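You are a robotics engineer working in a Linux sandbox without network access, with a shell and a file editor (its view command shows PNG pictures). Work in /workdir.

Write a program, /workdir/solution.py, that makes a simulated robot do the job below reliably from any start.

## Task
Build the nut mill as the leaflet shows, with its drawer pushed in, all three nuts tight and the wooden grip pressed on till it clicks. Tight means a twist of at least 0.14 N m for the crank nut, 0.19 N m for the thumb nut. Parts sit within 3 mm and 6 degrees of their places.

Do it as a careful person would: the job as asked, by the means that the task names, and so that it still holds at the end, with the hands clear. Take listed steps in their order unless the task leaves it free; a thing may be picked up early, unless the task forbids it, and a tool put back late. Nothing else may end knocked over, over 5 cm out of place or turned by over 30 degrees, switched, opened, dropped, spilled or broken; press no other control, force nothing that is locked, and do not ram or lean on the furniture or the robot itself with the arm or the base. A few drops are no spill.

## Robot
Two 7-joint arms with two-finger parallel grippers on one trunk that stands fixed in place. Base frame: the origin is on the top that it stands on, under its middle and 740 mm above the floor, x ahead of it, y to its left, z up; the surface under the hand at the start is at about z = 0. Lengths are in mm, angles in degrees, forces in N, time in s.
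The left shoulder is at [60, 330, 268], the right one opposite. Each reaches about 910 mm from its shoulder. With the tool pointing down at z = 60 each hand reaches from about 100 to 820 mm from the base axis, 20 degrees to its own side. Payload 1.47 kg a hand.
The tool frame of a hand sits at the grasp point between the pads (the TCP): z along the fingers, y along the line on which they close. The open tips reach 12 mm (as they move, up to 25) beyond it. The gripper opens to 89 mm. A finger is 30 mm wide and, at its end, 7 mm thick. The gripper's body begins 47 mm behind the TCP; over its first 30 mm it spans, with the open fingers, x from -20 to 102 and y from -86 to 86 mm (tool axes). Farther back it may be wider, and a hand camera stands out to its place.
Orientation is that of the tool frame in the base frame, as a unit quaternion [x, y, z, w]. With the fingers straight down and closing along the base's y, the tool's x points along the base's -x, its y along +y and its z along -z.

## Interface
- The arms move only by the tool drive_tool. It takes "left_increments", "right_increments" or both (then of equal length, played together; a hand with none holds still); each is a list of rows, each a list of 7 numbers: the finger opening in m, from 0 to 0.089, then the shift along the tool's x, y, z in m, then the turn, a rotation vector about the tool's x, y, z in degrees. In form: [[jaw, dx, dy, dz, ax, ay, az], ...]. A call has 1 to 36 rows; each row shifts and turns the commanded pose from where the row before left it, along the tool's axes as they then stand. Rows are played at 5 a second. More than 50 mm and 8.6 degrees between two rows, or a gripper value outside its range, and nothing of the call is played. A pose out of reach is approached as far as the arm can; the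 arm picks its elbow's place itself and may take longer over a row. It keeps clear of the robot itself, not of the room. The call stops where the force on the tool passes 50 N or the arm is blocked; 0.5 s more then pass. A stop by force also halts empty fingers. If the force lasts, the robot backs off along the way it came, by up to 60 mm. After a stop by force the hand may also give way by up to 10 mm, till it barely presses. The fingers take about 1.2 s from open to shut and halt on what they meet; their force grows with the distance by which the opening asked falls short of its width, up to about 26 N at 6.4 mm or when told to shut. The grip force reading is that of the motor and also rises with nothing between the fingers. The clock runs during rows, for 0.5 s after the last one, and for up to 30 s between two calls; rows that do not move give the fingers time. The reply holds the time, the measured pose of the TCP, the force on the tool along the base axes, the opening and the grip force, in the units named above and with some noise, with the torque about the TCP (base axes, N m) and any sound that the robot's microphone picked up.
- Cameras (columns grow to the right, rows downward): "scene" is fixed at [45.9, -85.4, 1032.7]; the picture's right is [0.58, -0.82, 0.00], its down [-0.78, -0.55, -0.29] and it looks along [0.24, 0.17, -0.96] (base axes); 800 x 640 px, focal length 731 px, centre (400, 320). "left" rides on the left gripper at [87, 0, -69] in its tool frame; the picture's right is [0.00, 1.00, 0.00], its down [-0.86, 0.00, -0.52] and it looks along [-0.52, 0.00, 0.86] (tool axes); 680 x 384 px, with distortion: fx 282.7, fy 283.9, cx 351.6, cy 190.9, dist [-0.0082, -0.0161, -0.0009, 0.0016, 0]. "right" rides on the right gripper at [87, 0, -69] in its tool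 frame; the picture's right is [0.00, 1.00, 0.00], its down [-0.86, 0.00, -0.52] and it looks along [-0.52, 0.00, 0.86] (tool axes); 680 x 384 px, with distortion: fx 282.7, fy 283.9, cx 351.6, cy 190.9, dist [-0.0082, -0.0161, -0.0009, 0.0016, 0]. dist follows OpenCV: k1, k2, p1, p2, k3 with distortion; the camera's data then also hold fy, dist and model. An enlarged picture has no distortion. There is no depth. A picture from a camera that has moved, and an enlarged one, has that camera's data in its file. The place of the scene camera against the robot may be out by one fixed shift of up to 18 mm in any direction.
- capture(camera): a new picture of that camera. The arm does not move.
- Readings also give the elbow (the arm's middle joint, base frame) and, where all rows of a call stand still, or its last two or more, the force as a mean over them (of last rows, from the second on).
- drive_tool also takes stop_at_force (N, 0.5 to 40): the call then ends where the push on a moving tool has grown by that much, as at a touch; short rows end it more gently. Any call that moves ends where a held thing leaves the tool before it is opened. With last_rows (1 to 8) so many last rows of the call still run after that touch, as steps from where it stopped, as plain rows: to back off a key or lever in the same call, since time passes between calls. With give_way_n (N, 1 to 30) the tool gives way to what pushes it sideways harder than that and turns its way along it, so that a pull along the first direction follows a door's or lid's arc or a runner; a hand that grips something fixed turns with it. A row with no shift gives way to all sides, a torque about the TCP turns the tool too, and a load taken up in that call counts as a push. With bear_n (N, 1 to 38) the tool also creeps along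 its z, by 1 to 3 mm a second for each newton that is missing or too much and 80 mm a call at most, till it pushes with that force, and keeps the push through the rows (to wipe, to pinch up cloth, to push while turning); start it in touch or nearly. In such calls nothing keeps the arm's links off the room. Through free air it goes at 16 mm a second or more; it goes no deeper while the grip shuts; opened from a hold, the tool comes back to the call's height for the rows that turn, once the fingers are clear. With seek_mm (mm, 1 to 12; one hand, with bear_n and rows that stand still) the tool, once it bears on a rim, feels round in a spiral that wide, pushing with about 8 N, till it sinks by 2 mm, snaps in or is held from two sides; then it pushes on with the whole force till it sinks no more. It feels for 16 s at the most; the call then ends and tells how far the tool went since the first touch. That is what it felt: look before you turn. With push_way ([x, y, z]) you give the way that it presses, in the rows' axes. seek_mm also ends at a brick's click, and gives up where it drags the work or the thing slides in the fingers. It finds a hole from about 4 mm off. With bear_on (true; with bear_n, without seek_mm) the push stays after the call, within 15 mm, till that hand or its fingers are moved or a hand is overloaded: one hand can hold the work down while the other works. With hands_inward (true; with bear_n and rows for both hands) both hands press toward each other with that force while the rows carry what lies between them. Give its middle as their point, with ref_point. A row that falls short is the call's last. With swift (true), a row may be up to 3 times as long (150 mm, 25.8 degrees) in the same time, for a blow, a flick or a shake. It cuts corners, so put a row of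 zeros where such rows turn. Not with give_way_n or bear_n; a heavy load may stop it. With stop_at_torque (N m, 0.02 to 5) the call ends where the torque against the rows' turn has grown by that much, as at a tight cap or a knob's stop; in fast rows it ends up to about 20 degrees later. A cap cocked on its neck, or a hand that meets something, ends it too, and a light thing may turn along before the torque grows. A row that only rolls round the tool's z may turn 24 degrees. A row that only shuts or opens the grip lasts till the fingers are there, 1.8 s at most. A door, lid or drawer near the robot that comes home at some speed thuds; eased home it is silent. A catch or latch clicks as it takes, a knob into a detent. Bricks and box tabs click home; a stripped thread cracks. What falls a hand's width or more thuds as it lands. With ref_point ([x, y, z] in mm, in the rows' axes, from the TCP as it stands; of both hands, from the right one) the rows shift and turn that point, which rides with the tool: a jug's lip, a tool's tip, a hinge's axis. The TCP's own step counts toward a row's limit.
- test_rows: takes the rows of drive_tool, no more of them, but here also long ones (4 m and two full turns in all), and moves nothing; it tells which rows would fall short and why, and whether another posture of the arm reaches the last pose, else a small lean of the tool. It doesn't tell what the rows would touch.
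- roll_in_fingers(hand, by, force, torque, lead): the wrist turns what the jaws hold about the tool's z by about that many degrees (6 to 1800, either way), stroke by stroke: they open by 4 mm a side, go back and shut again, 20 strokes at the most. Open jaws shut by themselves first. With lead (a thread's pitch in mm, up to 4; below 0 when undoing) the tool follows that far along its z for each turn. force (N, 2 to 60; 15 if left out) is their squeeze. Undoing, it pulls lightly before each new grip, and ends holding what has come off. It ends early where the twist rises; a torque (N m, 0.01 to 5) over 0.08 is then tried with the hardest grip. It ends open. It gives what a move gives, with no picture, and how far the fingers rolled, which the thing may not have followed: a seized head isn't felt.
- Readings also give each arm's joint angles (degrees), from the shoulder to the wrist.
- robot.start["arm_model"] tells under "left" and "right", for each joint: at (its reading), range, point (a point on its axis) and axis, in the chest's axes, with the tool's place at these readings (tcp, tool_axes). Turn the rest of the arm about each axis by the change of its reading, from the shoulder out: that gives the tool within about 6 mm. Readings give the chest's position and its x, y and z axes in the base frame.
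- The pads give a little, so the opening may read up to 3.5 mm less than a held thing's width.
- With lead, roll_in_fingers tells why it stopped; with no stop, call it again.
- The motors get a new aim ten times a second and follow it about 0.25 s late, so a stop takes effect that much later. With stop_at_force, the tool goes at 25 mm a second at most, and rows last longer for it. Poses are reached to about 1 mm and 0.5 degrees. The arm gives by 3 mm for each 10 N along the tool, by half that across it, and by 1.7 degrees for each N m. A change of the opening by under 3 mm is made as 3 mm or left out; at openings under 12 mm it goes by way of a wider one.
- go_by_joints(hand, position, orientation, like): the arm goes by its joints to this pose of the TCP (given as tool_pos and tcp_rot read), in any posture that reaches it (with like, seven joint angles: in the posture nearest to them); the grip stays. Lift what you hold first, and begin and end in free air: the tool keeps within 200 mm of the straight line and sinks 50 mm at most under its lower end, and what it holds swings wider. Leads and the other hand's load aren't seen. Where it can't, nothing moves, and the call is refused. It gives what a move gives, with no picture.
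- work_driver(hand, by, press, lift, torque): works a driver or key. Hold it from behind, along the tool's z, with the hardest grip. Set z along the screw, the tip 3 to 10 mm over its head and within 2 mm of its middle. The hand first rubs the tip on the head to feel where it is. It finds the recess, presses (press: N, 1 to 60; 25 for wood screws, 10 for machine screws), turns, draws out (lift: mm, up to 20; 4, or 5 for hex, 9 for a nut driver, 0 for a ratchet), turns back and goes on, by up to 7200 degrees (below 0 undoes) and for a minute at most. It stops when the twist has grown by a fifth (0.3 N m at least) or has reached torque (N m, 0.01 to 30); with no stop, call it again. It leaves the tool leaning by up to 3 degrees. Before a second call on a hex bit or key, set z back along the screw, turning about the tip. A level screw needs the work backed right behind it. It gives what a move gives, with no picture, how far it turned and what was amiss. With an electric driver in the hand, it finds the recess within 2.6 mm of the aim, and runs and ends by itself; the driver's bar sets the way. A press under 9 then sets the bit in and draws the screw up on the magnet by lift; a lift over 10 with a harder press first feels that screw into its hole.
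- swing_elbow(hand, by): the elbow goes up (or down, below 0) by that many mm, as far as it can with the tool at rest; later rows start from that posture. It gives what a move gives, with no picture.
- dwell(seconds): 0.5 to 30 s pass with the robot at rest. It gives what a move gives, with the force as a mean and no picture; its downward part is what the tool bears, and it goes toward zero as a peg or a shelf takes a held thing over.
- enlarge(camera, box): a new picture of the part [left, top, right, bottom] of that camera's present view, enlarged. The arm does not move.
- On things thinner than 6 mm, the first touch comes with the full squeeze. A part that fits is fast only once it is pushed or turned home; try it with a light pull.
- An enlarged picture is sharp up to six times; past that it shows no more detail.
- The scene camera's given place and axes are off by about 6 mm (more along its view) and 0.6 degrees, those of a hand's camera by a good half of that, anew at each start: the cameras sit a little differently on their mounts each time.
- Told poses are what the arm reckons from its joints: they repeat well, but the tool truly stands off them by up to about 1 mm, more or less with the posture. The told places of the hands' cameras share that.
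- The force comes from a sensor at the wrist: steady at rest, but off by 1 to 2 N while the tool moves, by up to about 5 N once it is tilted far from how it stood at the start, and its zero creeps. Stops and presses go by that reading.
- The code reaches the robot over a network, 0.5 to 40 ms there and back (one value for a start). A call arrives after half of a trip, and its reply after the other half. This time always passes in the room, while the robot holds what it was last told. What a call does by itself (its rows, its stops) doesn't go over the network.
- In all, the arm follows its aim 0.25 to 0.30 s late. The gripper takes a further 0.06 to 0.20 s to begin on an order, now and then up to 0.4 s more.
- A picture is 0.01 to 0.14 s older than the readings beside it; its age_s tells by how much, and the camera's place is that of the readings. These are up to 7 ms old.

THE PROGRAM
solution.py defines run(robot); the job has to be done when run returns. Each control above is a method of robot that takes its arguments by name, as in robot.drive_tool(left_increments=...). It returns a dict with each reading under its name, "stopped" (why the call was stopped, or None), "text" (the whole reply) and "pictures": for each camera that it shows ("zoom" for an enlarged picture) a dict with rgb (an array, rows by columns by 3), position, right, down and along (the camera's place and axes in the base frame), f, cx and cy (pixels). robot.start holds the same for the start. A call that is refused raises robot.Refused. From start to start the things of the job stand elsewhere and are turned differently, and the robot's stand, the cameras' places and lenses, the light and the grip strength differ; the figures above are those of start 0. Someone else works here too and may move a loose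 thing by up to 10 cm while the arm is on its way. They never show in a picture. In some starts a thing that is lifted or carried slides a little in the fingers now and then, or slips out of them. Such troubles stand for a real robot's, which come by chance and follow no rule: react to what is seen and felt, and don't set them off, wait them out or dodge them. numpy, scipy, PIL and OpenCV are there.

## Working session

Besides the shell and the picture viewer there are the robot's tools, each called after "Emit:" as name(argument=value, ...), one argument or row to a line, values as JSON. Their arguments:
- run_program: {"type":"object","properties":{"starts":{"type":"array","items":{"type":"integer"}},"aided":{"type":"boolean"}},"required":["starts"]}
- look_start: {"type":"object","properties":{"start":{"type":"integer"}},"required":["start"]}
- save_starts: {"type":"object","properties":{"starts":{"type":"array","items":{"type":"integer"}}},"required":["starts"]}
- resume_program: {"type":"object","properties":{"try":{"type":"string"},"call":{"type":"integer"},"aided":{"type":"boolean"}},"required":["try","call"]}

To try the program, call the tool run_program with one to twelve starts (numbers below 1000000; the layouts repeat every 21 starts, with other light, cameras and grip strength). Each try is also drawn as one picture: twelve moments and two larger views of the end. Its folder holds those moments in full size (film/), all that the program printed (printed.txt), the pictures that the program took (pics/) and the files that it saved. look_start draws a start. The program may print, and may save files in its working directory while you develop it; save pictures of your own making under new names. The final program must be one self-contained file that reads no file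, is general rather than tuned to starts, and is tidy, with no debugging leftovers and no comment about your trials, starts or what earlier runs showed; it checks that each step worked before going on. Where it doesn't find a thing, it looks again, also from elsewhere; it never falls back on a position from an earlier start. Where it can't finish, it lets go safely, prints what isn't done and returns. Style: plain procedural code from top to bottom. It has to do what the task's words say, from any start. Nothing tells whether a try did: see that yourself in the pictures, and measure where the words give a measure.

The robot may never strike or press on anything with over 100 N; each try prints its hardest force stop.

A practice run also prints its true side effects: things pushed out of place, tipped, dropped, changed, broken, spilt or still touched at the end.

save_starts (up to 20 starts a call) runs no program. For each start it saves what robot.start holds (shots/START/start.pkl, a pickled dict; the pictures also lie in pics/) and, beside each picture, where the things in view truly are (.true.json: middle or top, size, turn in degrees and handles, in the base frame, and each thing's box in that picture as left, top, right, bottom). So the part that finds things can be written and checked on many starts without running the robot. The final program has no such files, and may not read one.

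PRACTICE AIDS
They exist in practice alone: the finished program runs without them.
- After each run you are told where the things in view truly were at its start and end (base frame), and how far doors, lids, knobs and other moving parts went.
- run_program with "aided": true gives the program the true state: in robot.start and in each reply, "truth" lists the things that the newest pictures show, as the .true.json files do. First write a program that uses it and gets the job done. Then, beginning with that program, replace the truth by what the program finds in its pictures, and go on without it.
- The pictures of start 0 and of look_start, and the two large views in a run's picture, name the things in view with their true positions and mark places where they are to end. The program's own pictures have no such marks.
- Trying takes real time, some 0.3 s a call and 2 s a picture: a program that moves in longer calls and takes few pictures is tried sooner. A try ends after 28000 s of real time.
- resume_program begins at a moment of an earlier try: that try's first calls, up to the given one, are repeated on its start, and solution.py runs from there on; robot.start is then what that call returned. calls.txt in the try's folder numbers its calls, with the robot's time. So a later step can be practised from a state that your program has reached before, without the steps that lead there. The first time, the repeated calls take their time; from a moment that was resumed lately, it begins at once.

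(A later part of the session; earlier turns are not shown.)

```bash
cd /workdir; cat src/40_hands* src/43_things* src/45_routes*
```

```text
# ---------------------------------------------------------------------------------------------
# The hands
# ---------------------------------------------------------------------------------------------

HANDS = ('left', 'right')
WIDEST = 89


def call(work, control, **arguments):
    reply = getattr(work['robot'], control)(**arguments)
    if 'left_tool_pos' in reply:
        work['readings'] = reply
    work['heard'] += ' '.join(line for line in reply['text'].splitlines() if line.startswith('heard'))
    return reply


def tool_pose(work, hand):
    readings = work['readings']
    return pose_at(readings[hand + '_tool_pos'], Rotation.from_quat(readings[hand + '_tcp_rot']).as_matrix())


def tool_axes(heading, pitch=0):
    """Fingers down, with the camera toward the heading; the pitch leans the wrist away from it."""
    return spin((0, 0, heading)) @ np.diag([1, -1, -1]) @ spin((0, pitch, 0))


def finger_reach(opening):
    """How far the finger tips stand beyond the grasp point."""
    return np.interp(opening, (0, 30, 45, 60, 76, 89), (25, 24.7, 23.6, 21.5, 17.5, 12))


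def finger_blocks(opening):
    tip, pad, bulge = finger_reach(opening), opening / 2, 57 + opening / 3
    solids = []
    for half, thick, z0, z1 in ((15.5, 7.5, tip - 10, tip), (16, 12, tip - 41, tip - 10),
                                (14, 30, tip - 56, tip - 41), (14, bulge - pad, -90, tip - 56)):
        solids += [block(-half, half, pad, pad + thick, z0, z1), block(-half, half, -pad - thick, -pad, z0, z1)]
    return solids


def hand_shape(opening):
    body = [block(-25, 25, -52, 52, -80, -47), block(-38, 38, -52, 52, -150, -80), block(-57, -30, -16, 16, -122, -78)]
    camera = [block(70, 108, -16, 16, -102, -63), block(30, 95, -12, 12, -132, -90)]
    return shape(finger_blocks(opening) + body + camera + [lathe([(46, -295), (46, -150)])])


def between(start, end, step, turn=8):
    """Poses along the straight way to the end, at most step and turn apart."""
    shift, twist = end[:3, 3] - start[:3, 3], spin_of(start[:3, :3].T @ end[:3, :3])
    count = int(max(np.linalg.norm(shift) / step, np.linalg.norm(twist) / turn)) + 1
    return [pose_at(start[:3, 3] + shift * t, start[:3, :3] @ spin(twist * t)) for t in np.arange(1, count + 1) / count]


def rows_through(work, hand, poses):
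    rows, at = [], tool_pose(work, hand)
    for pose in poses:
        change, at = inverse(at) @ pose, pose
        rows.append([work['jaw'][hand] / 1000, *(change[:3, 3] / 1000).tolist(), *spin_of(change[:3, :3]).tolist()])
    return rows


def drive(work, hand, poses, **options):
    """Takes the tool through the poses, as far as the arm stays off the walls; tells why it stopped early, if it did."""
    gaps = wall_gaps(work, hand, joints_of(work, hand), poses)
    count = np.cumprod(gaps[1:] > min(6, gaps[0] - 2)).sum()
    rows = rows_through(work, hand, poses[:count])
    for first in range(0, count, 36):
        reply = call(work, 'drive_tool', **{hand + '_increments': rows[first:first + 36]}, **options)
        if reply['stopped']:
            return reply['stopped']
    if count < len(poses): log('   WALL guard', gaps)
    return None if count == len(poses) else 'a wall is in the way'


def go_straight(work, hand, pose, step=20, **options):
    return drive(work, hand, between(tool_pose(work, hand), pose, step) + [pose], **options)


def settle(work, hand, pose, within=0.25):
    """Corrects what the arm has fallen short of the pose in free air."""
    for _ in range(5):
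        miss = inverse(tool_pose(work, hand)) @ pose
        if np.linalg.norm(miss[:3, 3]) < within and np.linalg.norm(spin_of(miss[:3, :3])) < 1.5 * within:
            break
        go_straight(work, hand, pose)


def set_jaw(work, hand, opening):
    work['jaw'][hand] = float(np.clip(opening, 0, WIDEST))
    drive(work, hand, [tool_pose(work, hand)] * 2)


def opening_of(work, hand):
    return work['readings'][hand + '_opening']


def push_to(work, hand, pose, force):
    """Goes straight to the pose, or till it feels that force; gives how far short it ends."""
    way = pose[:3, 3] - tool_pose(work, hand)[:3, 3]
    go_straight(work, hand, pose, 4.5, stop_at_force=force)
    return (pose[:3, 3] - tool_pose(work, hand)[:3, 3]) @ way / max(np.linalg.norm(way), 0.1)


def rise(work, hand, height):
    go_straight(work, hand, shifted(tool_pose(work, hand), height * UP), 12)
# ---------------------------------------------------------------------------------------------
# What is known of the things: each stands at a pose, sits on another, or is in a hand
# ---------------------------------------------------------------------------------------------

def pose_of(work, name):
    thing = work['things'][name]
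    if 'hand' in thing:
        return tool_pose(work, thing['hand']) @ thing['in hand']
    return pose_of(work, thing['on']) @ thing['seat'] if 'on' in thing else thing['pose']


def note_pose(work, name, pose, doubt=0):
    parent = work['things'].get(name, {}).get('on')
    place = {'on': parent, 'seat': inverse(pose_of(work, parent)) @ pose} if parent else {'pose': pose}
    work['things'][name] = dict(place, doubt=doubt)


def riders(work, name):
    return [other for other, thing in work['things'].items() if thing.get('on') == name]


def built(work, name):
    return name in riders(work, 'body')


def loose_parts(work):
    return [name for name in PARTS if 'pose' in work['things'].get(name, {})]


def held_by(work, hand):
    return next((name for name, thing in work['things'].items() if thing.get('hand') == hand), None)


def hold_on(work, name):
    """The pose of the tool in the axes of the part that it holds."""
    return inverse(work['things'][name]['in hand'])


def form_of(work, name):
    """A thing's shape, together with the parts that sit on it."""
    return dict(shape_of(name), fitted=[(shape_of(other), work['things'][other]['seat']) for other in riders(work, name)])


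def things_near(work, place, name):
    """The shapes and poses of the things that may hide some of the named one at that place."""
    return [(shape_of(other), pose_of(work, other)) for other in work['things'] if other not in (name, *riders(work, name))
            and distance_to(shape_of(other), carry(inverse(pose_of(work, other)), [place]))[0] < 130]


def neighbours(work, name):
    return things_near(work, pose_of(work, name)[:3, 3], name)


def obstacles(work, leave_out=()):
    """Points (x, y, z, doubt) on everything that stands on the table."""
    points = [work['clutter']]
    for name, thing in work['things'].items():
        if name not in leave_out and 'hand' not in thing:
            skin = carry(pose_of(work, name), surface(shape_of(name)))
            points.append(np.c_[skin, np.full(len(skin), thing['doubt'])])
    return np.vstack(points)
# ---------------------------------------------------------------------------------------------
# The arms' postures
# ---------------------------------------------------------------------------------------------

# From shoulder to elbow, wrist and grasp point, each in the axes of its own link.
UPPER_ARM, FOREARM, HAND = np.array([(52.5, 0, 293), (-77.5, 0, 342.5), (-76, 0, 246.8)])
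# Balls (x, y, z, radius) that fill the left elbow and forearm, in the forearm's axes.
BALLS = np.array([(0, 0, 0, 58), (0, 50, 0, 52), (0, 95, 0, 48), (-55, 70, 60, 52), (-77, 20, 130, 52),
                  (-77, 0, 200, 52), (-77, 0, 270, 68), (-77, 0, 342, 68)], float)
ACROSS = np.array([0, 1.0, 0])


def side_of(hand):
    return 1 if hand == 'left' else -1


def other_hand(hand):
    return HANDS[hand == 'left']


def spins(axis, angles):
    return Rotation.from_rotvec(np.outer(angles, axis), degrees=True).as_matrix()


def units(vectors):
    return vectors / np.linalg.norm(vectors, axis=-1, keepdims=True)


def angle_of(sine, cosine):
    return np.degrees(np.arctan2(sine, cosine))


def joints_of(work, hand):
    return np.array(work['readings'][hand + '_joint angles'])


def arm_at(work, hand, postures):
    """The tool's poses and the arm's balls for rows of joint angles."""
    turns = list(map(spins, [-side_of(hand) * UP, ACROSS] * 4, np.transpose(postures)))
    upper = turns[0] @ turns[1] @ turns[2]
    fore = upper @ turns[3]
    wrist = fore @ turns[4] @ turns[5]
    elbows, tools = work['shoulder'][hand] + upper @ UPPER_ARM, np.tile(np.eye(4), (len(upper), 1, 1))
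    tools[:, :3, :3], tools[:, :3, 3] = wrist @ turns[6] * (-1, -1, 1), elbows + fore @ FOREARM + wrist @ HAND
    balls = np.tile(BALLS * (1, side_of(hand), 1, 1), (len(upper), 1, 1))
    balls[..., :3] = elbows[:, None] + balls[..., :3] @ fore.transpose(0, 2, 1)
    return tools, balls


def postures_for(work, hand, pose):
    """Rows of joint angles that take the tool to the pose, and how far each tips the elbow aside."""
    upper_length, fore_length = np.linalg.norm([UPPER_ARM, FOREARM], axis=1)
    out, axes = pose[:3, 3] - work['shoulder'][hand], pose[:3, :3] * (-1, -1, 1)
    roll = wrap(angle_of(*(np.cross(UP, out) @ axes)[:2]) + np.arange(0, 360, 5))
    wrist = axes @ spins(UP, -roll)
    way = out - wrist @ HAND
    span = np.linalg.norm(way, axis=1)
    able = (span > 100) & (span < upper_length + fore_length - 12)
    span, way = span.clip(100, upper_length + fore_length - 12), units(way)
    at_wrist = np.arccos((span ** 2 + fore_length ** 2 - upper_length ** 2) / (2 * span * fore_length))
    at_shoulder = np.arccos((span ** 2 + upper_length ** 2 - fore_length ** 2) / (2 * span * upper_length))
    dip = at_wrist - np.arctan(FOREARM[0] / FOREARM[2])
    bend = np.degrees(dip + at_shoulder + np.arctan(UPPER_ARM[0] / UPPER_ARM[2]))
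    # The elbow has to stand so that the forearm is square to the wrist's hinge.
    top = units(UP - way[:, 2:] * way)
    aside = np.cross(top, way)
    along, above, beside = ((wrist[:, :, 1] * axis).sum(1) for axis in (way, top, aside))
    cosine = along / np.tan(dip) / np.hypot(above, beside)
    swivel = np.arctan2(beside, above) - np.sign(beside) * np.arccos(cosine.clip(-1, 1))
    raised = np.cos(swivel)[:, None] * top + np.sin(swivel)[:, None] * aside
    hinge, forward = np.cross(raised, way), np.cos(dip)[:, None] * way - np.sin(dip)[:, None] * raised
    fore = np.stack([np.cross(hinge, forward), hinge, forward], -1)
    upper, last = fore @ spins(ACROSS, -bend), fore.transpose(0, 2, 1) @ wrist
    ahead = np.where(upper[:, 2, 0] > 0, -1, 1)
    postures = np.c_[angle_of(ahead * upper[:, 1, 2], ahead * upper[:, 0, 2]),
                     ahead * np.degrees(np.arccos(upper[:, 2, 2].clip(-1, 1))),
                     angle_of(ahead * upper[:, 2, 1], -ahead * upper[:, 2, 0]), bend,
                     angle_of(-last[:, 0, 1], last[:, 1, 1]), angle_of(-last[:, 2, 0], last[:, 2, 2]), roll]
    postures[:, ::2] *= -side_of(hand)
    able &= np.abs(cosine) < 1
    return postures[able], np.degrees(swivel[able])


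def wall_room(work, low, high):
    """How far boxes with those corners stay from the walls."""
    (_, right), (back, left) = work['table']
    return np.minimum.reduce([back - high[..., 0], left - high[..., 1], low[..., 1] - right])


def arm_room(work, balls):
    """For each posture, how far its balls stay from the walls and the mast."""
    centres, radii = balls[..., :3], balls[..., 3:]
    mast = np.linalg.norm(centres[..., :2], axis=-1) - radii[..., 0] - 55
    return np.minimum(wall_room(work, centres - radii, centres + radii), mast).min(1)


def good_postures(work, hand, pose, like=None):
    """The joint angles that will do for the pose, each with its strain, the best first."""
    postures, swivel = postures_for(work, hand, pose)
    if not len(postures):
        return []
    low, high = work['ranges'][hand].T
    slack, room = np.minimum(postures - low, high - postures).min(1), arm_room(work, arm_at(work, hand, postures)[1])
    strain = ((swivel / 25) ** 2 + (postures[:, 2] / 70) ** 2 + (postures[:, 4] / 100) ** 2 + (postures[:, 6] / 130) ** 4
              + (1 - slack / 15).clip(0) ** 2 + (1.6 - room / 55).clip(0) ** 2)
    able = (slack > 3) & (room > 8) & (np.abs(swivel) < 60) & (np.abs(postures[:, 4]) < 100)
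    order = np.argsort(strain if like is None else strain + (((postures - like) / 20) ** 2).sum(1))
    return [(postures[i], strain[i]) for i in order if able[i]]


def best_posture(work, hand, pose, like=None):
    return next(iter(good_postures(work, hand, pose, like)), (None, np.inf))


def followed(work, hand, joints, poses):
    """The postures that the arm takes, from the given one on, when its tool is led through the poses."""
    postures, starts = [joints], [arm_at(work, hand, [joints])[0][0], *poses]
    for start, end in zip(starts, poses):
        for step in between(start, end, 25, 12):
            tools = np.vstack([arm_at(work, hand, joints + np.eye(8, 7, -1) / 100)[0], [step]])
            changes = np.c_[tools[1:, :3, 3] - tools[0, :3, 3], spin_of(tools[1:, :3, :3] @ tools[0, :3, :3].T)]
            joints = joints + np.linalg.pinv(changes[:7].T) @ changes[7] / 100
        postures.append(joints)
    return np.array(postures)


def wall_gaps(work, hand, joints, poses):
    """The room that the arm has in the given posture and at each of the poses that it is led through."""
    return arm_room(work, arm_at(work, hand, followed(work, hand, joints, poses))[1])


# ---------------------------------------------------------------------------------------------
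# Room to move
# ---------------------------------------------------------------------------------------------

ROOMY = 25
# About how far the hand goes for a degree of each joint.
LEVERS = np.array([8, 6, 4, 5, 4, 4, 1.5])


def around(cloud, place, reach):
    return cloud[(np.abs(cloud[:, 0] - place[0]) < reach) & (np.abs(cloud[:, 1] - place[1]) < reach)]


def room_round(form, pose, cloud):
    """How far the shape is from the cloud, up to ROOMY."""
    (low, high), (x, y, z, doubt) = extent(form, pose), cloud.T
    reach = doubt + ROOMY
    near = cloud[(z + reach > low[2]) & (x + reach > low[0]) & (x - reach < high[0]) & (y + reach > low[1]) & (y - reach < high[1])]
    points, reach = carry(inverse(pose), near[:, :3]), near[:, 3:] + ROOMY
    inside = ((points + reach > form['low']) & (points - reach < form['high'])).all(1)
    return np.min(distance_to(form, points[inside]) - near[inside, 3], initial=ROOMY)


def hand_room(work, pose, opening, cloud, load=None):
    """How far a hand and its load (a shape and its pose in the tool) stay from cloud, walls and table."""
    form = hand_shape(opening)
    low, high = extent(form, pose)
    room = min(room_round(form, pose, cloud), 6 * low[2], wall_room(work, low, high) - 5)
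    return min(room, room_round(load[0], pose @ load[1], cloud)) if load else room


def forearm_room(work, hand, balls, cloud):
    """How far the balls of one posture stay from the cloud, the arm's own base left aside."""
    tall = cloud[cloud[:, 2] + cloud[:, 3] > (balls[:, 2] - balls[:, 3]).min() - ROOMY]
    tall = tall[np.linalg.norm(tall[:, :2] - work['shoulder'][hand][:2], axis=1) > 70]
    gaps = cdist(balls[:, :3], tall[:, :3]) - balls[:, 3:] - tall[:, 3]
    return min(np.min(gaps, initial=ROOMY), arm_room(work, balls[None])[0])


def shoulder_balls(work, hand, joints):
    across = spin(-side_of(hand) * joints[0] * UP) @ ACROSS
    return np.c_[work['shoulder'][hand] + np.outer((-60, 0, 60), across), np.full(3, 62)]


def upper_arm(work, hand):
    """Balls (x, y, z, radius) that fill an arm from its shoulder to its elbow, as it stands."""
    return np.linspace((*work['shoulder'][hand], 110), (*work['readings'][hand + '_elbow'], 68), 4)


def awkwardness(work, hand, pose, opening, cloud, height=0, load=None):
    """How ill a pose suits the hand, coming straight down to it from that height; infinite if it won't do."""
    joints, strain = best_posture(work, hand, pose)
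    if np.isinf(strain):
        return np.inf
    room = forearm_room(work, hand, arm_at(work, hand, [joints])[1][0], cloud)
    cloud = np.vstack([around(cloud, pose[:3, 3], 400), shoulder_balls(work, hand, joints), upper_arm(work, other_hand(hand))])
    for z in spread(0, height, 18):
        room = min(room, hand_room(work, shifted(pose, z * UP), opening, cloud, load))
        if room < 1:
            return np.inf
    return 12 / room + strain


def fits(work, hand, pose, opening, cloud, height=0, load=None):
    return np.isfinite(awkwardness(work, hand, pose, opening, cloud, height, load))


def ranked(options, cost):
    """The options of finite cost, the cheapest first."""
    costs = [cost(option) for option in options]
    return [options[i] for i in np.argsort(costs, kind='stable') if np.isfinite(costs[i])]


def load_of(work, hand):
    name = held_by(work, hand)
    return name and (shape_of(name), work['things'][name]['in hand'])


def arm_cloud(work, hand):
    """Points (x, y, z, radius) that stand for an arm and its hand as they are."""
    balls = arm_at(work, hand, [joints_of(work, hand)])[1][0]
    skin = carry(tool_pose(work, hand), surface(hand_shape(opening_of(work, hand)))[::3])
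    return np.vstack([upper_arm(work, hand), balls + (0, 0, 0, 10), np.c_[skin, np.full(len(skin), 3)]])


def plain_routes(work, hand, first, last):
    """Lists of postures that lead from one posture to another: straight, and ever higher up, across and down."""
    start, goal = arm_at(work, hand, [first, last])[0]

    def raised(pose, joints, height):
        return [best_posture(work, hand, shifted(pose, (height - pose[2, 3]) * UP), joints)[0]] if height > pose[2, 3] + 5 else []

    lower, higher = sorted((start[2, 3], goal[2, 3]))
    if gap_between(start, goal) < 70 or lower > 160:
        yield [first, last]
    for height in (max(higher, 160), max(higher, 160) + 40, 250, 290, 330):
        route = [first, *raised(start, first, height), *raised(goal, last, height), last]
        if all(joints is not None for joints in route):
            yield route


def winding_route(work, hand, first, last, is_open):
    """Feels for a route from both of its ends, straight up at first and then at random, till the two meet."""
    trees, dice = ([[first]], [[last]]), np.random.default_rng(0)
    for turn in range(360):
        near, far = trees[::(-1) ** turn]
        branch = near[-1] if turn < 12 else near[dice.integers(len(near))]
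        pose = arm_at(work, hand, branch[-1:])[0][0]
        x, y, z, yaw = (0, 0, 30, 0) if turn < 12 else dice.uniform((-150, -150, -20, -70), (150, 150, 120, 70)) * dice.uniform(0.2, 1)
        pose = pose_at(pose[:3, 3] + (x, y, z), spin((0, 0, yaw)) @ pose[:3, :3])
        joints = best_posture(work, hand, pose, branch[-1])[0] if pose[2, 3] < 380 else None
        if joints is not None and is_open([branch[-1], joints]):
            near.append([*branch, joints])
            other = min(far, key=lambda route: np.abs(route[-1] - joints) @ LEVERS)
            if is_open([joints, other[-1]]):
                return (near[-1] + other[::-1])[::(-1) ** turn]
    return None


def steps_through(stops, rates):
    """Postures on the way through the stops, so close that the change of the joints times the rates is under 1."""
    return np.vstack([np.linspace(a, b, int(np.abs(b - a) @ rates) + 2)[1:] for a, b in zip(stops, stops[1:])])


def find_route(work, hand, goal, onward):
    """Postures that lead through free air from the present one to the goal, and let the tool go onward; or None."""
    load, first = load_of(work, hand), joints_of(work, hand)
    cloud = np.vstack([obstacles(work), arm_cloud(work, other_hand(hand))])
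    opening = max(opening_of(work, hand), work['jaw'][hand])
    postures = good_postures(work, hand, goal, best_posture(work, hand, onward[0])[0] if len(onward) else None)
    last = next((joints for joints, _ in postures[:8] if wall_gaps(work, hand, joints, onward).min() > 8), None)

    def room(pose, balls):
        return min(hand_room(work, pose, opening, cloud, load), forearm_room(work, hand, balls, cloud))

    def free(pose, balls):
        """Away from the route's ends, the hand has to stay high and keep more room."""
        height = min(end[2, 3] - 15 + max(gap_between(pose, end) - 50, 0) for end, _ in ends)
        need = min(min(gap - 1, 6) + gap_between(pose, end) / 10 for end, gap in ends)
        return pose[2, 3] > min(height, 125) and room(pose, balls) >= min(need, 12)

    def is_open(route):
        poses, balls = arm_at(work, hand, steps_through(route, LEVERS / 22))
        return all(map(free, poses[3::6], balls[3::6])) and all(map(free, poses, balls))

    if last is None:
        return None
    ends = [(pose, room(pose, balls)) for pose, balls in zip(*arm_at(work, hand, [first, last]))]
    if ends[1][1] < -3:
        return None
    return next(filter(is_open, plain_routes(work, hand, first, last)), None) or winding_route(work, hand, first, last, is_open)


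def take_posture(work, hand, joints):
    """Moves the arm's joints to those angles; tells whether the robot would."""
    pose = arm_at(work, hand, [joints])[0][0]
    try:
        reply = call(work, 'go_by_joints', hand=hand, position=pose[:3, 3].tolist(), like=joints.tolist(),
                     orientation=Rotation.from_matrix(pose[:3, :3]).as_quat().tolist())
    except work['robot'].Refused as refusal:
        log('   refused', hand, P(pose), joints, str(refusal)[:140])
        return False
    if reply['stopped']:
        raise RuntimeError(f'the {hand} hand was {reply["stopped"]}')
    return True


def travel(work, hand, goal, onward=()):
    """Takes the hand to the goal if there is a way; tells whether it is there and can go on through the onward poses."""
    route = find_route(work, hand, goal, onward)
    if route is None:
        log('   no route', hand, P(goal))
        return False
    for leg in zip(route, route[1:]):
        if not [take_posture(work, hand, joints) for joints in steps_through(leg, LEVERS / 650)][-1]:
            return False
    if not held_by(work, hand) and abs(opening_of(work, hand) - work['jaw'][hand]) > 2:
        set_jaw(work, hand, work['jaw'][hand])
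    rows = rows_through(work, hand, onward)
    return not rows or 'every row is in reach' in call(work, 'test_rows', **{hand + '_increments': rows})['text']


def station(hand, x, y, heading, pitch):
    """A tool pose high over the table for the left hand, or its mirror image for the right one."""
    return pose_at((x, side_of(hand) * y, 300), tool_axes(side_of(hand) * heading, pitch))


def park(work, hand):
    """Takes the hand up and out of the other one's way."""
    for x, y, heading in ((320, 560, 40), (390, 330, 0), (350, 300, 0)):
        goal = station(hand, x, y, heading, 0)
        miss = inverse(tool_pose(work, hand)) @ goal
        if np.linalg.norm(miss[:3, 3]) < 5 and np.linalg.norm(spin_of(miss[:3, :3])) < 5 or travel(work, hand, goal):
            return
    raise RuntimeError(f'there is no way back for the {hand} hand')
```

```bash
cd /workdir; cat src/60_handling* src/70_siting*
```

```text
# ---------------------------------------------------------------------------------------------
# Taking and setting down
# ---------------------------------------------------------------------------------------------

# How an upright part is held: the spots, the height of the finger tips there, its width between
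# the pads, and the headings of the tool in the part's axes.
ANY_WAY = tuple(range(0, 360, 15))
MIDDLE = ((0, 0),)
HOLDS = {
    'drawer': (((0, -18.5),), 14, 54, (90, 270)),
    'ring': (MIDDLE, 10.5, 48, ANY_WAY),
    'shaft': (MIDDLE, 72, 10, ANY_WAY),
    'hopper': (MIDDLE, 37, 84.5, ANY_WAY),
    'spacer': (MIDDLE, 46, 20, ANY_WAY),
    'bar': (MIDDLE, 1.5, 24, (0, 180)),
    'thumb nut': (MIDDLE, 4, 26, ANY_WAY),
    'bush': (MIDDLE, 2, 24, ANY_WAY),
    'collar': (MIDDLE, 3, 28, ANY_WAY),
    'crank': (((28, 0), (42, 0), (56, 0)), 2, 20, (0, 180)),
    'crank nut': (MIDDLE, 4, 22, ANY_WAY),
    'grip': (MIDDLE, 19, 26, ANY_WAY),
}
# Further holds, which only serve to move a part: the crank's pin and the drawer's rear half.
SPARE_HOLDS = {'crank': (((CRANK_THROW, 0),), 14, 8, (60, 90, 120, 240, 270, 300)), 'drawer': (((0, 10), (0, 36)), 14, 54, (90, 270))}
PITCHES = (0, 15, -15, 30, -30, -37, 45, 60)
# The hopper is held aslant, so that the shaft passes beside the palm.
BUILD_PITCH = {'hopper': 35}


def gape_for(name, hold):
    """The opening in which the fingers go round the part, for a pose of the tool in the part's axes."""
    x, y, z = carry(inverse(hold), surface(shape_of(name))).T
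    return min(2 * np.abs(y[(np.abs(x) < 17) & (z < 26)]).max(initial=4) + 9, WIDEST)


def holding_pose(spot, width, heading, pitch, shy=0):
    """The tool's pose with its lowest finger corner level with the spot, and its pads above it or shy of it."""
    axes, tip = tool_axes(heading, pitch), finger_reach(width)
    pad = axes @ (-8 * np.clip(pitch / 30, -1, 1), 0, tip - 6) + spin((0, 0, heading)) @ (shy * np.sign(pitch), 0, 0)
    corner = axes @ (-15.5 * np.sign(pitch), 0, tip)
    return pose_at(np.subtract(spot, (pad[0], pad[1], corner[2])), axes)


def upright_holds(name, pitch):
    """Tool poses, in the part's axes, that hold it as it stands."""
    spots, tips, width, headings = HOLDS[kind_of(name)]
    return [holding_pose((*spot, tips), width, heading, pitch) for spot in spots for heading in headings]


def holds_on(work, name, pitch, makeshift):
    """Tool poses, in the part's axes, that hold it as it rests now: the usual ones, or makeshifts for a tight spot."""
    pose, form, kind = pose_of(work, name), shape_of(name), kind_of(name)
    spots, tips, width, headings = SPARE_HOLDS.get(kind, HOLDS[kind]) if makeshift else HOLDS[kind]
    floor, turn = carry(pose, surface(form))[:, 2].min(), yaw_of(pose)
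    if tilt_of(pose) < 30:
        spots = [(x, y, min(tips, 1.5) if makeshift and tips < 5 else tips) for x, y in spots]
        pose, turn = np.eye(4), 0
    elif tilt_of(pose) > 150:
        spots = [middle_of(form, pose) - 9 * UP]
    elif headings is ANY_WAY:
        spots, turn = carry(pose, [(0, 0, min(tips + more, form['high'][2] - 3)) for more in (6, 12)]) - 9 * UP, bearing(pose[:3, 2])
        headings = (0, 180)
        if makeshift and form['high'][2] < 70:
            spots, headings = [middle_of(form, pose) - 9 * UP], (90, 270)
    else:
        spots = []
    floor = floor + 1.5 if tilt_of(pose) else 0
    return [inverse(pose) @ holding_pose((x, y, max(floor, z)), width, turn + heading, pitch, shy)
            for x, y, z in spots for heading in headings for shy in ((0, 6, 12) if makeshift and abs(pitch) > 20 else (0,))]


def approach(work, hand, name, holds, suits):
    """Brings the open hand above the part, for the best of the holds that suits; gives that hold."""
    pose, cloud = pose_of(work, name), obstacles(work, [name])
    top = extent(shape_of(name), pose)[1][2]

    def height(hold):
        return top + 25 - extent(hand_shape(gape_for(name, hold)), pose @ hold)[0][2]

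    def cost(hold):
        return awkwardness(work, hand, pose @ hold, gape_for(name, hold), cloud, height(hold)) + (180 - tilt_of(pose @ hold)) / 12

    for hold in islice(filter(suits, ranked(holds, cost)), 10):
        park(work, other_hand(hand))
        work['jaw'][hand] = gape_for(name, hold)
        if travel(work, hand, shifted(pose @ hold, height(hold) * UP), [pose @ hold]):
            return hold
    return None


def take(work, hand, name, pitches, suits, makeshift=False):
    """Picks the part up in a hold that suits, if the hand can."""
    for _ in range(3):
        holds = [hold for pitch in pitches for hold in holds_on(work, name, pitch, makeshift)]
        hold, expected = approach(work, hand, name, holds, suits), pose_of(work, name)
        if hold is None:
            return False
        expect(work, hand, name, 7, 7.5)
        goal = pose_of(work, name) @ hold
        if angle_between(goal[:3, 0], (expected @ hold)[:3, 0]) < 20 and \
                fits(work, hand, goal, work['jaw'][hand], obstacles(work, [name])):
            break
    else:
        return False
    settle(work, hand, shifted(goal, (tool_pose(work, hand)[2, 3] - goal[2, 3] - 18) * UP), 0.5)
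    short = push_to(work, hand, goal, 4)
    if short > 3:
        raise RuntimeError(f'something is in the way of the fingers at the {name}')
    settle(work, hand, shifted(goal, max(short, 0) * UP), 0.4)
    work['things'][name] = {'hand': hand, 'in hand': inverse(tool_pose(work, hand)) @ pose_of(work, name), 'doubt': 0}
    work['things'][name]['in hand'][1, 3] = inverse(hold)[1, 3]
    set_jaw(work, hand, 0)
    show(work, hand, 'gripped ' + name)
    check_held(work, hand, name)
    note_held(work, hand, name)
    foot = extent(shape_of(name), pose_of(work, name))[0][2]
    rise(work, hand, np.max(around(obstacles(work), pose_of(work, name)[:3, 3], 12)[:, 2] - foot + 8, initial=35))
    return True


def let_go(work, hand, name, pose):
    """Opens the fingers and lifts them clear of the part, which is to stay at that pose."""
    work['things'][name] = {'pose': pose, 'doubt': 2}
    set_jaw(work, hand, opening_of(work, hand) + 9)
    tips = extent(hand_shape(work['jaw'][hand]), tool_pose(work, hand))[0][2]
    rise(work, hand, max(extent(shape_of(name), pose)[1][2] + 25 - tips, 25))


def gap_map(work, cloud):
    """The level distance from each cell of the table to the cloud or the table's bounds."""
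    low, high = work['table']
    free = np.ones(((high - low) / CELL).astype(int) + 1, np.uint8)
    free[[0, -1]] = free[:, [0, -1]] = 0
    free[cell_of(work, free, cloud)] = 0
    return cv2.distanceTransform(free, cv2.DIST_L2, 5) * CELL


def cell_of(work, grid, points):
    index = ((points[..., :2] - work['table'][0]) / CELL + 0.5).astype(int).clip(0, np.subtract(grid.shape, 1))
    return index[..., 0], index[..., 1]


def free_places(work, hand, name):
    """Places where the part may be left for the builder, the best first."""
    cloud = np.vstack([obstacles(work, [name]), work['kept free']])
    cells, form = level_cells(*work['table']), shape_of(name)
    room, tall = (gap_map(work, some)[cell_of(work, cells[..., 0], cells)] for some in (cloud, cloud[cloud[:, 2] > 100]))
    room -= np.linalg.norm((form['high'] - form['low'])[:2]) / 2
    reach = {arm: np.linalg.norm(cells[..., :2] - work['shoulder'][arm][:2], axis=-1) for arm in HANDS}
    cost = (np.linalg.norm(cells - pose_of(work, name)[:3, 3], axis=-1) / 10 + 2 * (40 - room).clip(0) + (110 - tall).clip(0)
            + (260 - np.minimum(*reach.values())).clip(0) + (np.maximum(reach[hand], reach[work['builder']]) - 560).clip(0) / 2
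            + (190 - cells[..., 0]).clip(0))
    cost[room < 14] = np.inf
    places = []
    while len(places) < 8 and np.isfinite(cost.min()):
        places.append(cells[np.unravel_index(cost.argmin(), cost.shape)])
        cost[np.linalg.norm(cells - places[-1], axis=-1) < 50] = np.inf
    return places


def stances_for(name, hold):
    """The rotations in which a part can be set down from that hold, the nearest to upright first."""
    form, hand = shape_of(name), hand_shape(gape_for(name, hold))
    turns = [np.eye(3)]
    if kind_of(name) in (*ROUND, 'shaft'):
        across = units(hold[:3, 1] * (1, 1, 0) if abs(hold[2, 1]) < 0.7 else np.cross(hold[:3, 2], UP))
        turns += [spin(across * side * LYING_TILT.get(kind_of(name), 90)) for side in (-1, 1)]
    return [axes for axes in turns if extent(hand, resting(form, axes) @ hold)[0][2] > -2]


def set_down(work, hand, name, suits=lambda hold: True):
    """Leaves the held part on the table, where the builder can take it in a hold that suits."""
    form, cloud, hold = shape_of(name), obstacles(work), hold_on(work, name)
    wanted = [other for other in upright_holds(name, BUILD_PITCH.get(name, 0))[::-1] if suits(other)]

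    def cost(pose):
        easy = tilt_of(pose) > 30 or any(awkwardness(work, work['builder'], pose @ other, gape_for(name, other), cloud) < 3
                                         for other in wanted)
        return awkwardness(work, hand, shifted(pose @ hold, 3 * UP), gape_for(name, hold), cloud, 40) + (0 if easy else 5)

    for axes in stances_for(name, hold):
        for place in free_places(work, hand, name):
            for pose in ranked([resting(form, spin((0, 0, yaw)) @ axes, place) for yaw in range(0, 360, 30)], cost)[:2]:
                if travel(work, hand, shifted(pose @ hold, 30 * UP), [pose @ hold]):
                    has_slid(work, hand, name)
                    goal = pose @ hold_on(work, name)
                    go_straight(work, hand, shifted(goal, 20 * UP))
                    short = push_to(work, hand, shifted(goal, -4 * UP), 3) - 4
                    show(work, hand, 'set down %s short %.1f' % (name, short))
                    if short < 5:
                        check_held(work, hand, name)
                        return let_go(work, hand, name, pose)
                    rise(work, hand, 40)
                    break
    raise RuntimeError(f'there is no place to set the {name} down')


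def move_aside(work, name, suits=lambda hold: True, waiting=()):
    """Moves a part to a free place, with either hand, and first its neighbours if they are in the way."""
    fallen = tilt_of(pose_of(work, name)) > 30
    for _ in range(8):
        for upright, makeshift in ((True, False), (False, False), (False, True)) if fallen else ((True, False), (True, True)):
            def settable(hold):
                return any(axes[2, 2] > 0.9 or not upright for axes in stances_for(name, hold))

            for hand in (work['builder'], other_hand(work['builder'])):
                if take(work, hand, name, PITCHES, settable, makeshift):
                    return set_down(work, hand, name, suits)
        skin = carry(pose_of(work, name), surface(shape_of(name)))
        gaps = {other: distance_to(shape_of(other), carry(inverse(pose_of(work, other)), skin)).min()
                for other in loose_parts(work) if other not in (name, *waiting)}
        if min(gaps.values(), default=np.inf) < 50 and len(waiting) < 2:
            move_aside(work, min(gaps, key=gaps.get), waiting=(name, *waiting))
        else:
            # The heights of unknown things are upper bounds; the fingers feel their way where they are lowered.
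            near = np.linalg.norm(work['clutter'][:, :2] - skin[:, :2].mean(0), axis=1) < 120
            work['clutter'][near, 2] = work['clutter'][near, 2] / 2 - 6
    raise RuntimeError(f'no hand can take the {name}')


def fetch(work, name, suits):
    """Gets the part into the builder's hand, in a hold that suits."""
    for _ in range(4):
        if name not in work['things']:
            # It may lie hidden under a part that leans on it.
            for other in loose_parts(work):
                if 8 < tilt_of(pose_of(work, other)) < 30:
                    move_aside(work, other)
            raise RuntimeError(f'the {name} is not to be seen')
        if held_by(work, work['builder']) == name:
            return
        upright = tilt_of(pose_of(work, name)) < 30
        pitches = (BUILD_PITCH.get(name, 0),) if upright else (-30, -15, 0, 45) if name == 'grip' else ()
        if take(work, work['builder'], name, pitches, suits):
            return
        move_aside(work, name, suits)
    raise RuntimeError(f'the {name} cannot be taken as it has to be held')
# ---------------------------------------------------------------------------------------------
# Giving the mill room: it is dragged by its posts till every step can be done on it
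# ---------------------------------------------------------------------------------------------

PLINTH = block(-80, 80, -65, 65, 0, 6)
RUNWAY = block(-47, 47, -178, -65, 0, 6)
DRAWER_WAY = (flat_pose(0, -114, 12.5), flat_pose(0, -59, 12.5))
TRAIL = 120


def drag_outcome(side, vector):
    """How the mill moves, in its own axes, when a post is dragged: it trails like a cart."""
    post, back, poses = np.array([side * POST_X, 0.0, 0]), np.array([-side, 0.0, 0]), []
    for _ in range(10):
        trailing, post = post + TRAIL * back, post + vector / 10
        back = (trailing - post) / np.linalg.norm(trailing - post)
        poses.append(flat_pose(*(post + POST_X * back)[:2], 0, bearing(-side * back)))
    return poses[4::5]


DRAGS = [(side, vector, drag_outcome(side, vector)) for side in (-1, 1) for angle in (0, 45, -45, 100, -100)
         for vector in [spin((0, 0, angle)) @ (side * 45, 0, 0)]]


def border_of(area):
    return frame(area['low'][0], area['high'][0], area['low'][1], area['high'][1], 0)[::4, :3]


def pushing_poses(y):
    """Tool poses, in the mill's axes, with the edge of the shut fingers toward the drawer's knob."""
    return [holding_pose((0, y, 21), 0, heading, 0) for heading in (90, 270)]


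def forks(work, crank, cloud):
    """The poses, each after its cost, in which the helper's fingers stand on both sides of the crank's pin."""
    helper, pin = other_hand(work['builder']), carry(crank, (CRANK_THROW, 0, 0))
    shoulder, options = work['shoulder'][helper], []
    for aside in (0, -15, 15, -30, 30):
        heading = yaw_of(crank) + 180 + aside
        if abs(wrap(heading - bearing(pin - shoulder))) < 55:
            pose = pose_at((*pin[:2], 189.5), tool_axes(heading, 80)) @ pose_at((0, 0, -6))
            folded = max(240 - np.linalg.norm((carry(pose, (0, 0, -300)) - shoulder)[:2]), 0)
            cost = max(awkwardness(work, helper, pose @ pose_at((0, 0, back)), 26, cloud) for back in (0, -50))
            options.append((cost + folded / 40 + abs(aside) / 40, pose))
    return ranked(options, lambda option: option[0])


def fork_cost(work, crank, cloud):
    return min((cost for cost, _ in forks(work, crank, cloud)), default=np.inf)


def drawer_hold_suits(work, mill, hold, cloud):
    return all(fits(work, work['builder'], mill @ pose @ hold, gape_for('drawer', hold), cloud, 50) for pose in DRAWER_WAY)


def hands_can_work(work, mill, cloud):
    """Whether the hands have the room and the reach for the drawer and the nuts with the mill at that pose."""
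    hand = work['builder']
    nuts = [[mill @ holding_pose((x, 0, 138), 26, heading, 0) for heading in range(0, 360, 45)] for x in (-POST_X, POST_X)]
    return (any(drawer_hold_suits(work, mill, hold, cloud) for hold in upright_holds('drawer', 0))
            and any(fits(work, hand, mill @ pose, 0, cloud, 50) for pose in pushing_poses(-140))
            and all(hand_room(work, pose, 35, cloud) > 4 for poses in nuts for pose in poses)
            and all(any(awkwardness(work, hand, pose, 35, cloud) < 4 for pose in poses) for poses in nuts)
            and any(fork_cost(work, mill @ turned((0, 0, yaw)), cloud) < 5 for yaw in range(0, 360, 30)))


def plan_drags(work):
    """The fewest drags that give the mill room, as a list of indices into DRAGS."""
    loose = loose_parts(work)
    cloud = obstacles(work, ['body', *loose])
    low, middle, high = (gap_map(work, cloud[cloud[:, 2] >= z]) for z in (0, 125, 210))
    centres = np.array([middle_of(shape_of(name), pose_of(work, name)) for name in loose])
    sizes = np.array([np.linalg.norm((shape_of(name)['high'] - shape_of(name)['low'])[:2]) / 2.4 for name in loose])
    posts = np.array([(-POST_X, 0, 0), (POST_X, 0, 0)])

    def spots(mills, points):
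        return np.einsum('nij,kj->nki', mills[:, :3, :3], points) + mills[:, None, :3, 3]

    def gap(grid, mills, points):
        return grid[cell_of(work, grid, spots(mills, points))].min(1)

    def reach(mills, hand, points):
        return np.linalg.norm((spots(mills, points) - work['shoulder'][hand])[..., :2], axis=-1)

    def swept(mills, area):
        local = np.einsum('nji,nkj->nki', mills[:, :2, :2], centres[:, :2] - mills[:, None, :2, 3])
        beyond = np.maximum(area['low'][:2] - local, local - area['high'][:2])
        return np.linalg.norm(beyond.clip(0), axis=-1) < sizes + 15

    def roomy(mills, spare):
        near = reach(mills, work['builder'], posts)
        return ((gap(low, mills, border_of(RUNWAY)) > 4 + spare) & (gap(high, mills, posts) > 116 + spare)
                & (near.min(1) > 255 + spare) & (near.max(1) < 610 - spare)
                & (reach(mills, other_hand(work['builder']), posts).mean(1) < 940 - spare))

    mills, plans, cleared = pose_of(work, 'body')[None], [[]], np.zeros((1, len(loose)), bool)
    best, least, seen = None, np.inf, set()
    while len(mills) and len(plans[0]) < min(least, 12):
        costs = len(plans[0]) + 1.5 * (cleared | swept(mills, RUNWAY)).sum(1) * bool(plans[0])
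        costs[~roomy(mills, 14 if plans[0] else 0)] = np.inf
        for i in np.argsort(costs)[:12]:
            if costs[i] < least and hands_can_work(work, mills[i], cloud):
                best, least = plans[i], costs[i]
        onward, room = [], np.minimum(gap(low, mills, border_of(PLINTH)) - 1, 16)
        for number, (side, _, (half, whole)) in enumerate(DRAGS):
            post, ends = posts[[(side + 1) // 2]], mills @ whole
            able = (gap(low, mills @ half, border_of(PLINTH)) >= room) & (gap(low, ends, border_of(PLINTH)) >= room)
            for at in (mills, ends):
                able &= (gap(middle, at, post) > 55) & (np.abs(reach(at, work['builder'], post)[:, 0] - 440) < 240)
            more = cleared | swept(mills @ half, PLINTH) | swept(ends, PLINTH)
            onward += [(more[i].sum(), ends[i], plans[i] + [number], more[i]) for i in np.flatnonzero(able)]
        fresh = []
        for _, mill, plan, more in sorted(onward, key=lambda option: option[0]):
            key = (round(mill[0, 3] / 18), round(mill[1, 3] / 18), round(yaw_of(mill) / 12))
            if key not in seen:
                seen.add(key)
                fresh.append((mill, plan, more))
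        mills, plans, cleared = np.array([f[0] for f in fresh]), [f[1] for f in fresh], np.array([f[2] for f in fresh])
    if best is None:
        raise RuntimeError('there is no place to work on the mill')
    return best


def drag(work, side, vector):
    hand, mill = work['builder'], pose_of(work, 'body')
    cloud, others, way = obstacles(work), obstacles(work, ['body']), mill[:3, :3] @ vector
    holds = [holding_pose((side * POST_X, 0, 80), 8, bearing(vector) + heading, 0) for heading in ANY_WAY]

    def cost(hold):
        return (awkwardness(work, hand, mill @ hold, 22, cloud, 80) + awkwardness(work, hand, shifted(mill @ hold, way), 22, others, 80)
                + 3 * abs(hold[:3, 0] @ vector) / np.linalg.norm(vector))

    work['jaw'][hand] = 22
    for hold in ranked(holds, cost)[:5]:
        if travel(work, hand, shifted(mill @ hold, 85 * UP), [mill @ hold, shifted(mill @ hold, way)]):
            break
    else:
        raise RuntimeError('the post cannot be reached')
    expect(work, hand, 'body', 6, 5)
    mill = pose_of(work, 'body')
    settle(work, hand, shifted(mill @ hold, 70 * UP), 0.5)
    if push_to(work, hand, mill @ hold, 6) > 3:
        raise RuntimeError('something is in the way of the fingers at the post')
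    set_jaw(work, hand, 0)
    short = push_to(work, hand, shifted(mill @ hold, way), 24)
    show(work, hand, 'dragged %.1f' % short)
    set_jaw(work, hand, 22)
    rise(work, hand, 100)
    note_pose(work, 'body', mill @ drag_outcome(side, vector * (1 - short / np.linalg.norm(vector)))[-1], 5)
    expect(work, hand, 'body', 18, 15)


def in_the_way(work, area, margin):
    """The loose parts within the margin of some points of the table."""
    gaps = gap_map(work, area)
    return [name for name in loose_parts(work)
            if gaps[cell_of(work, gaps, carry(pose_of(work, name), surface(shape_of(name))))].min() < margin]


def site_mill(work):
    """Drags the mill to where it has room, and clears the drawer's way into it."""
    for _ in range(40):
        plan, mills = plan_drags(work), [pose_of(work, 'body')]
        for number in plan:
            mills += [mills[-1] @ pose for pose in DRAGS[number][2]]
        area = np.vstack([carry(mill, surface(shape([PLINTH]))) for mill in mills[1:]] + [carry(mills[-1], surface(shape([RUNWAY])))])
        work['kept free'] = np.c_[area, np.zeros(len(area))]
        blockers = [name for name in in_the_way(work, area, 14 if plan else 6) if plan or name != 'drawer']
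        log('   plan', plan, 'to', P(mills[-1]), 'blockers', blockers)
        if blockers:
            move_aside(work, blockers[0])
        elif plan:
            park(work, other_hand(work['builder']))
            drag(work, *DRAGS[plan[0]][:2])
        else:
            return
    raise RuntimeError('the mill does not get to where it has room')
```

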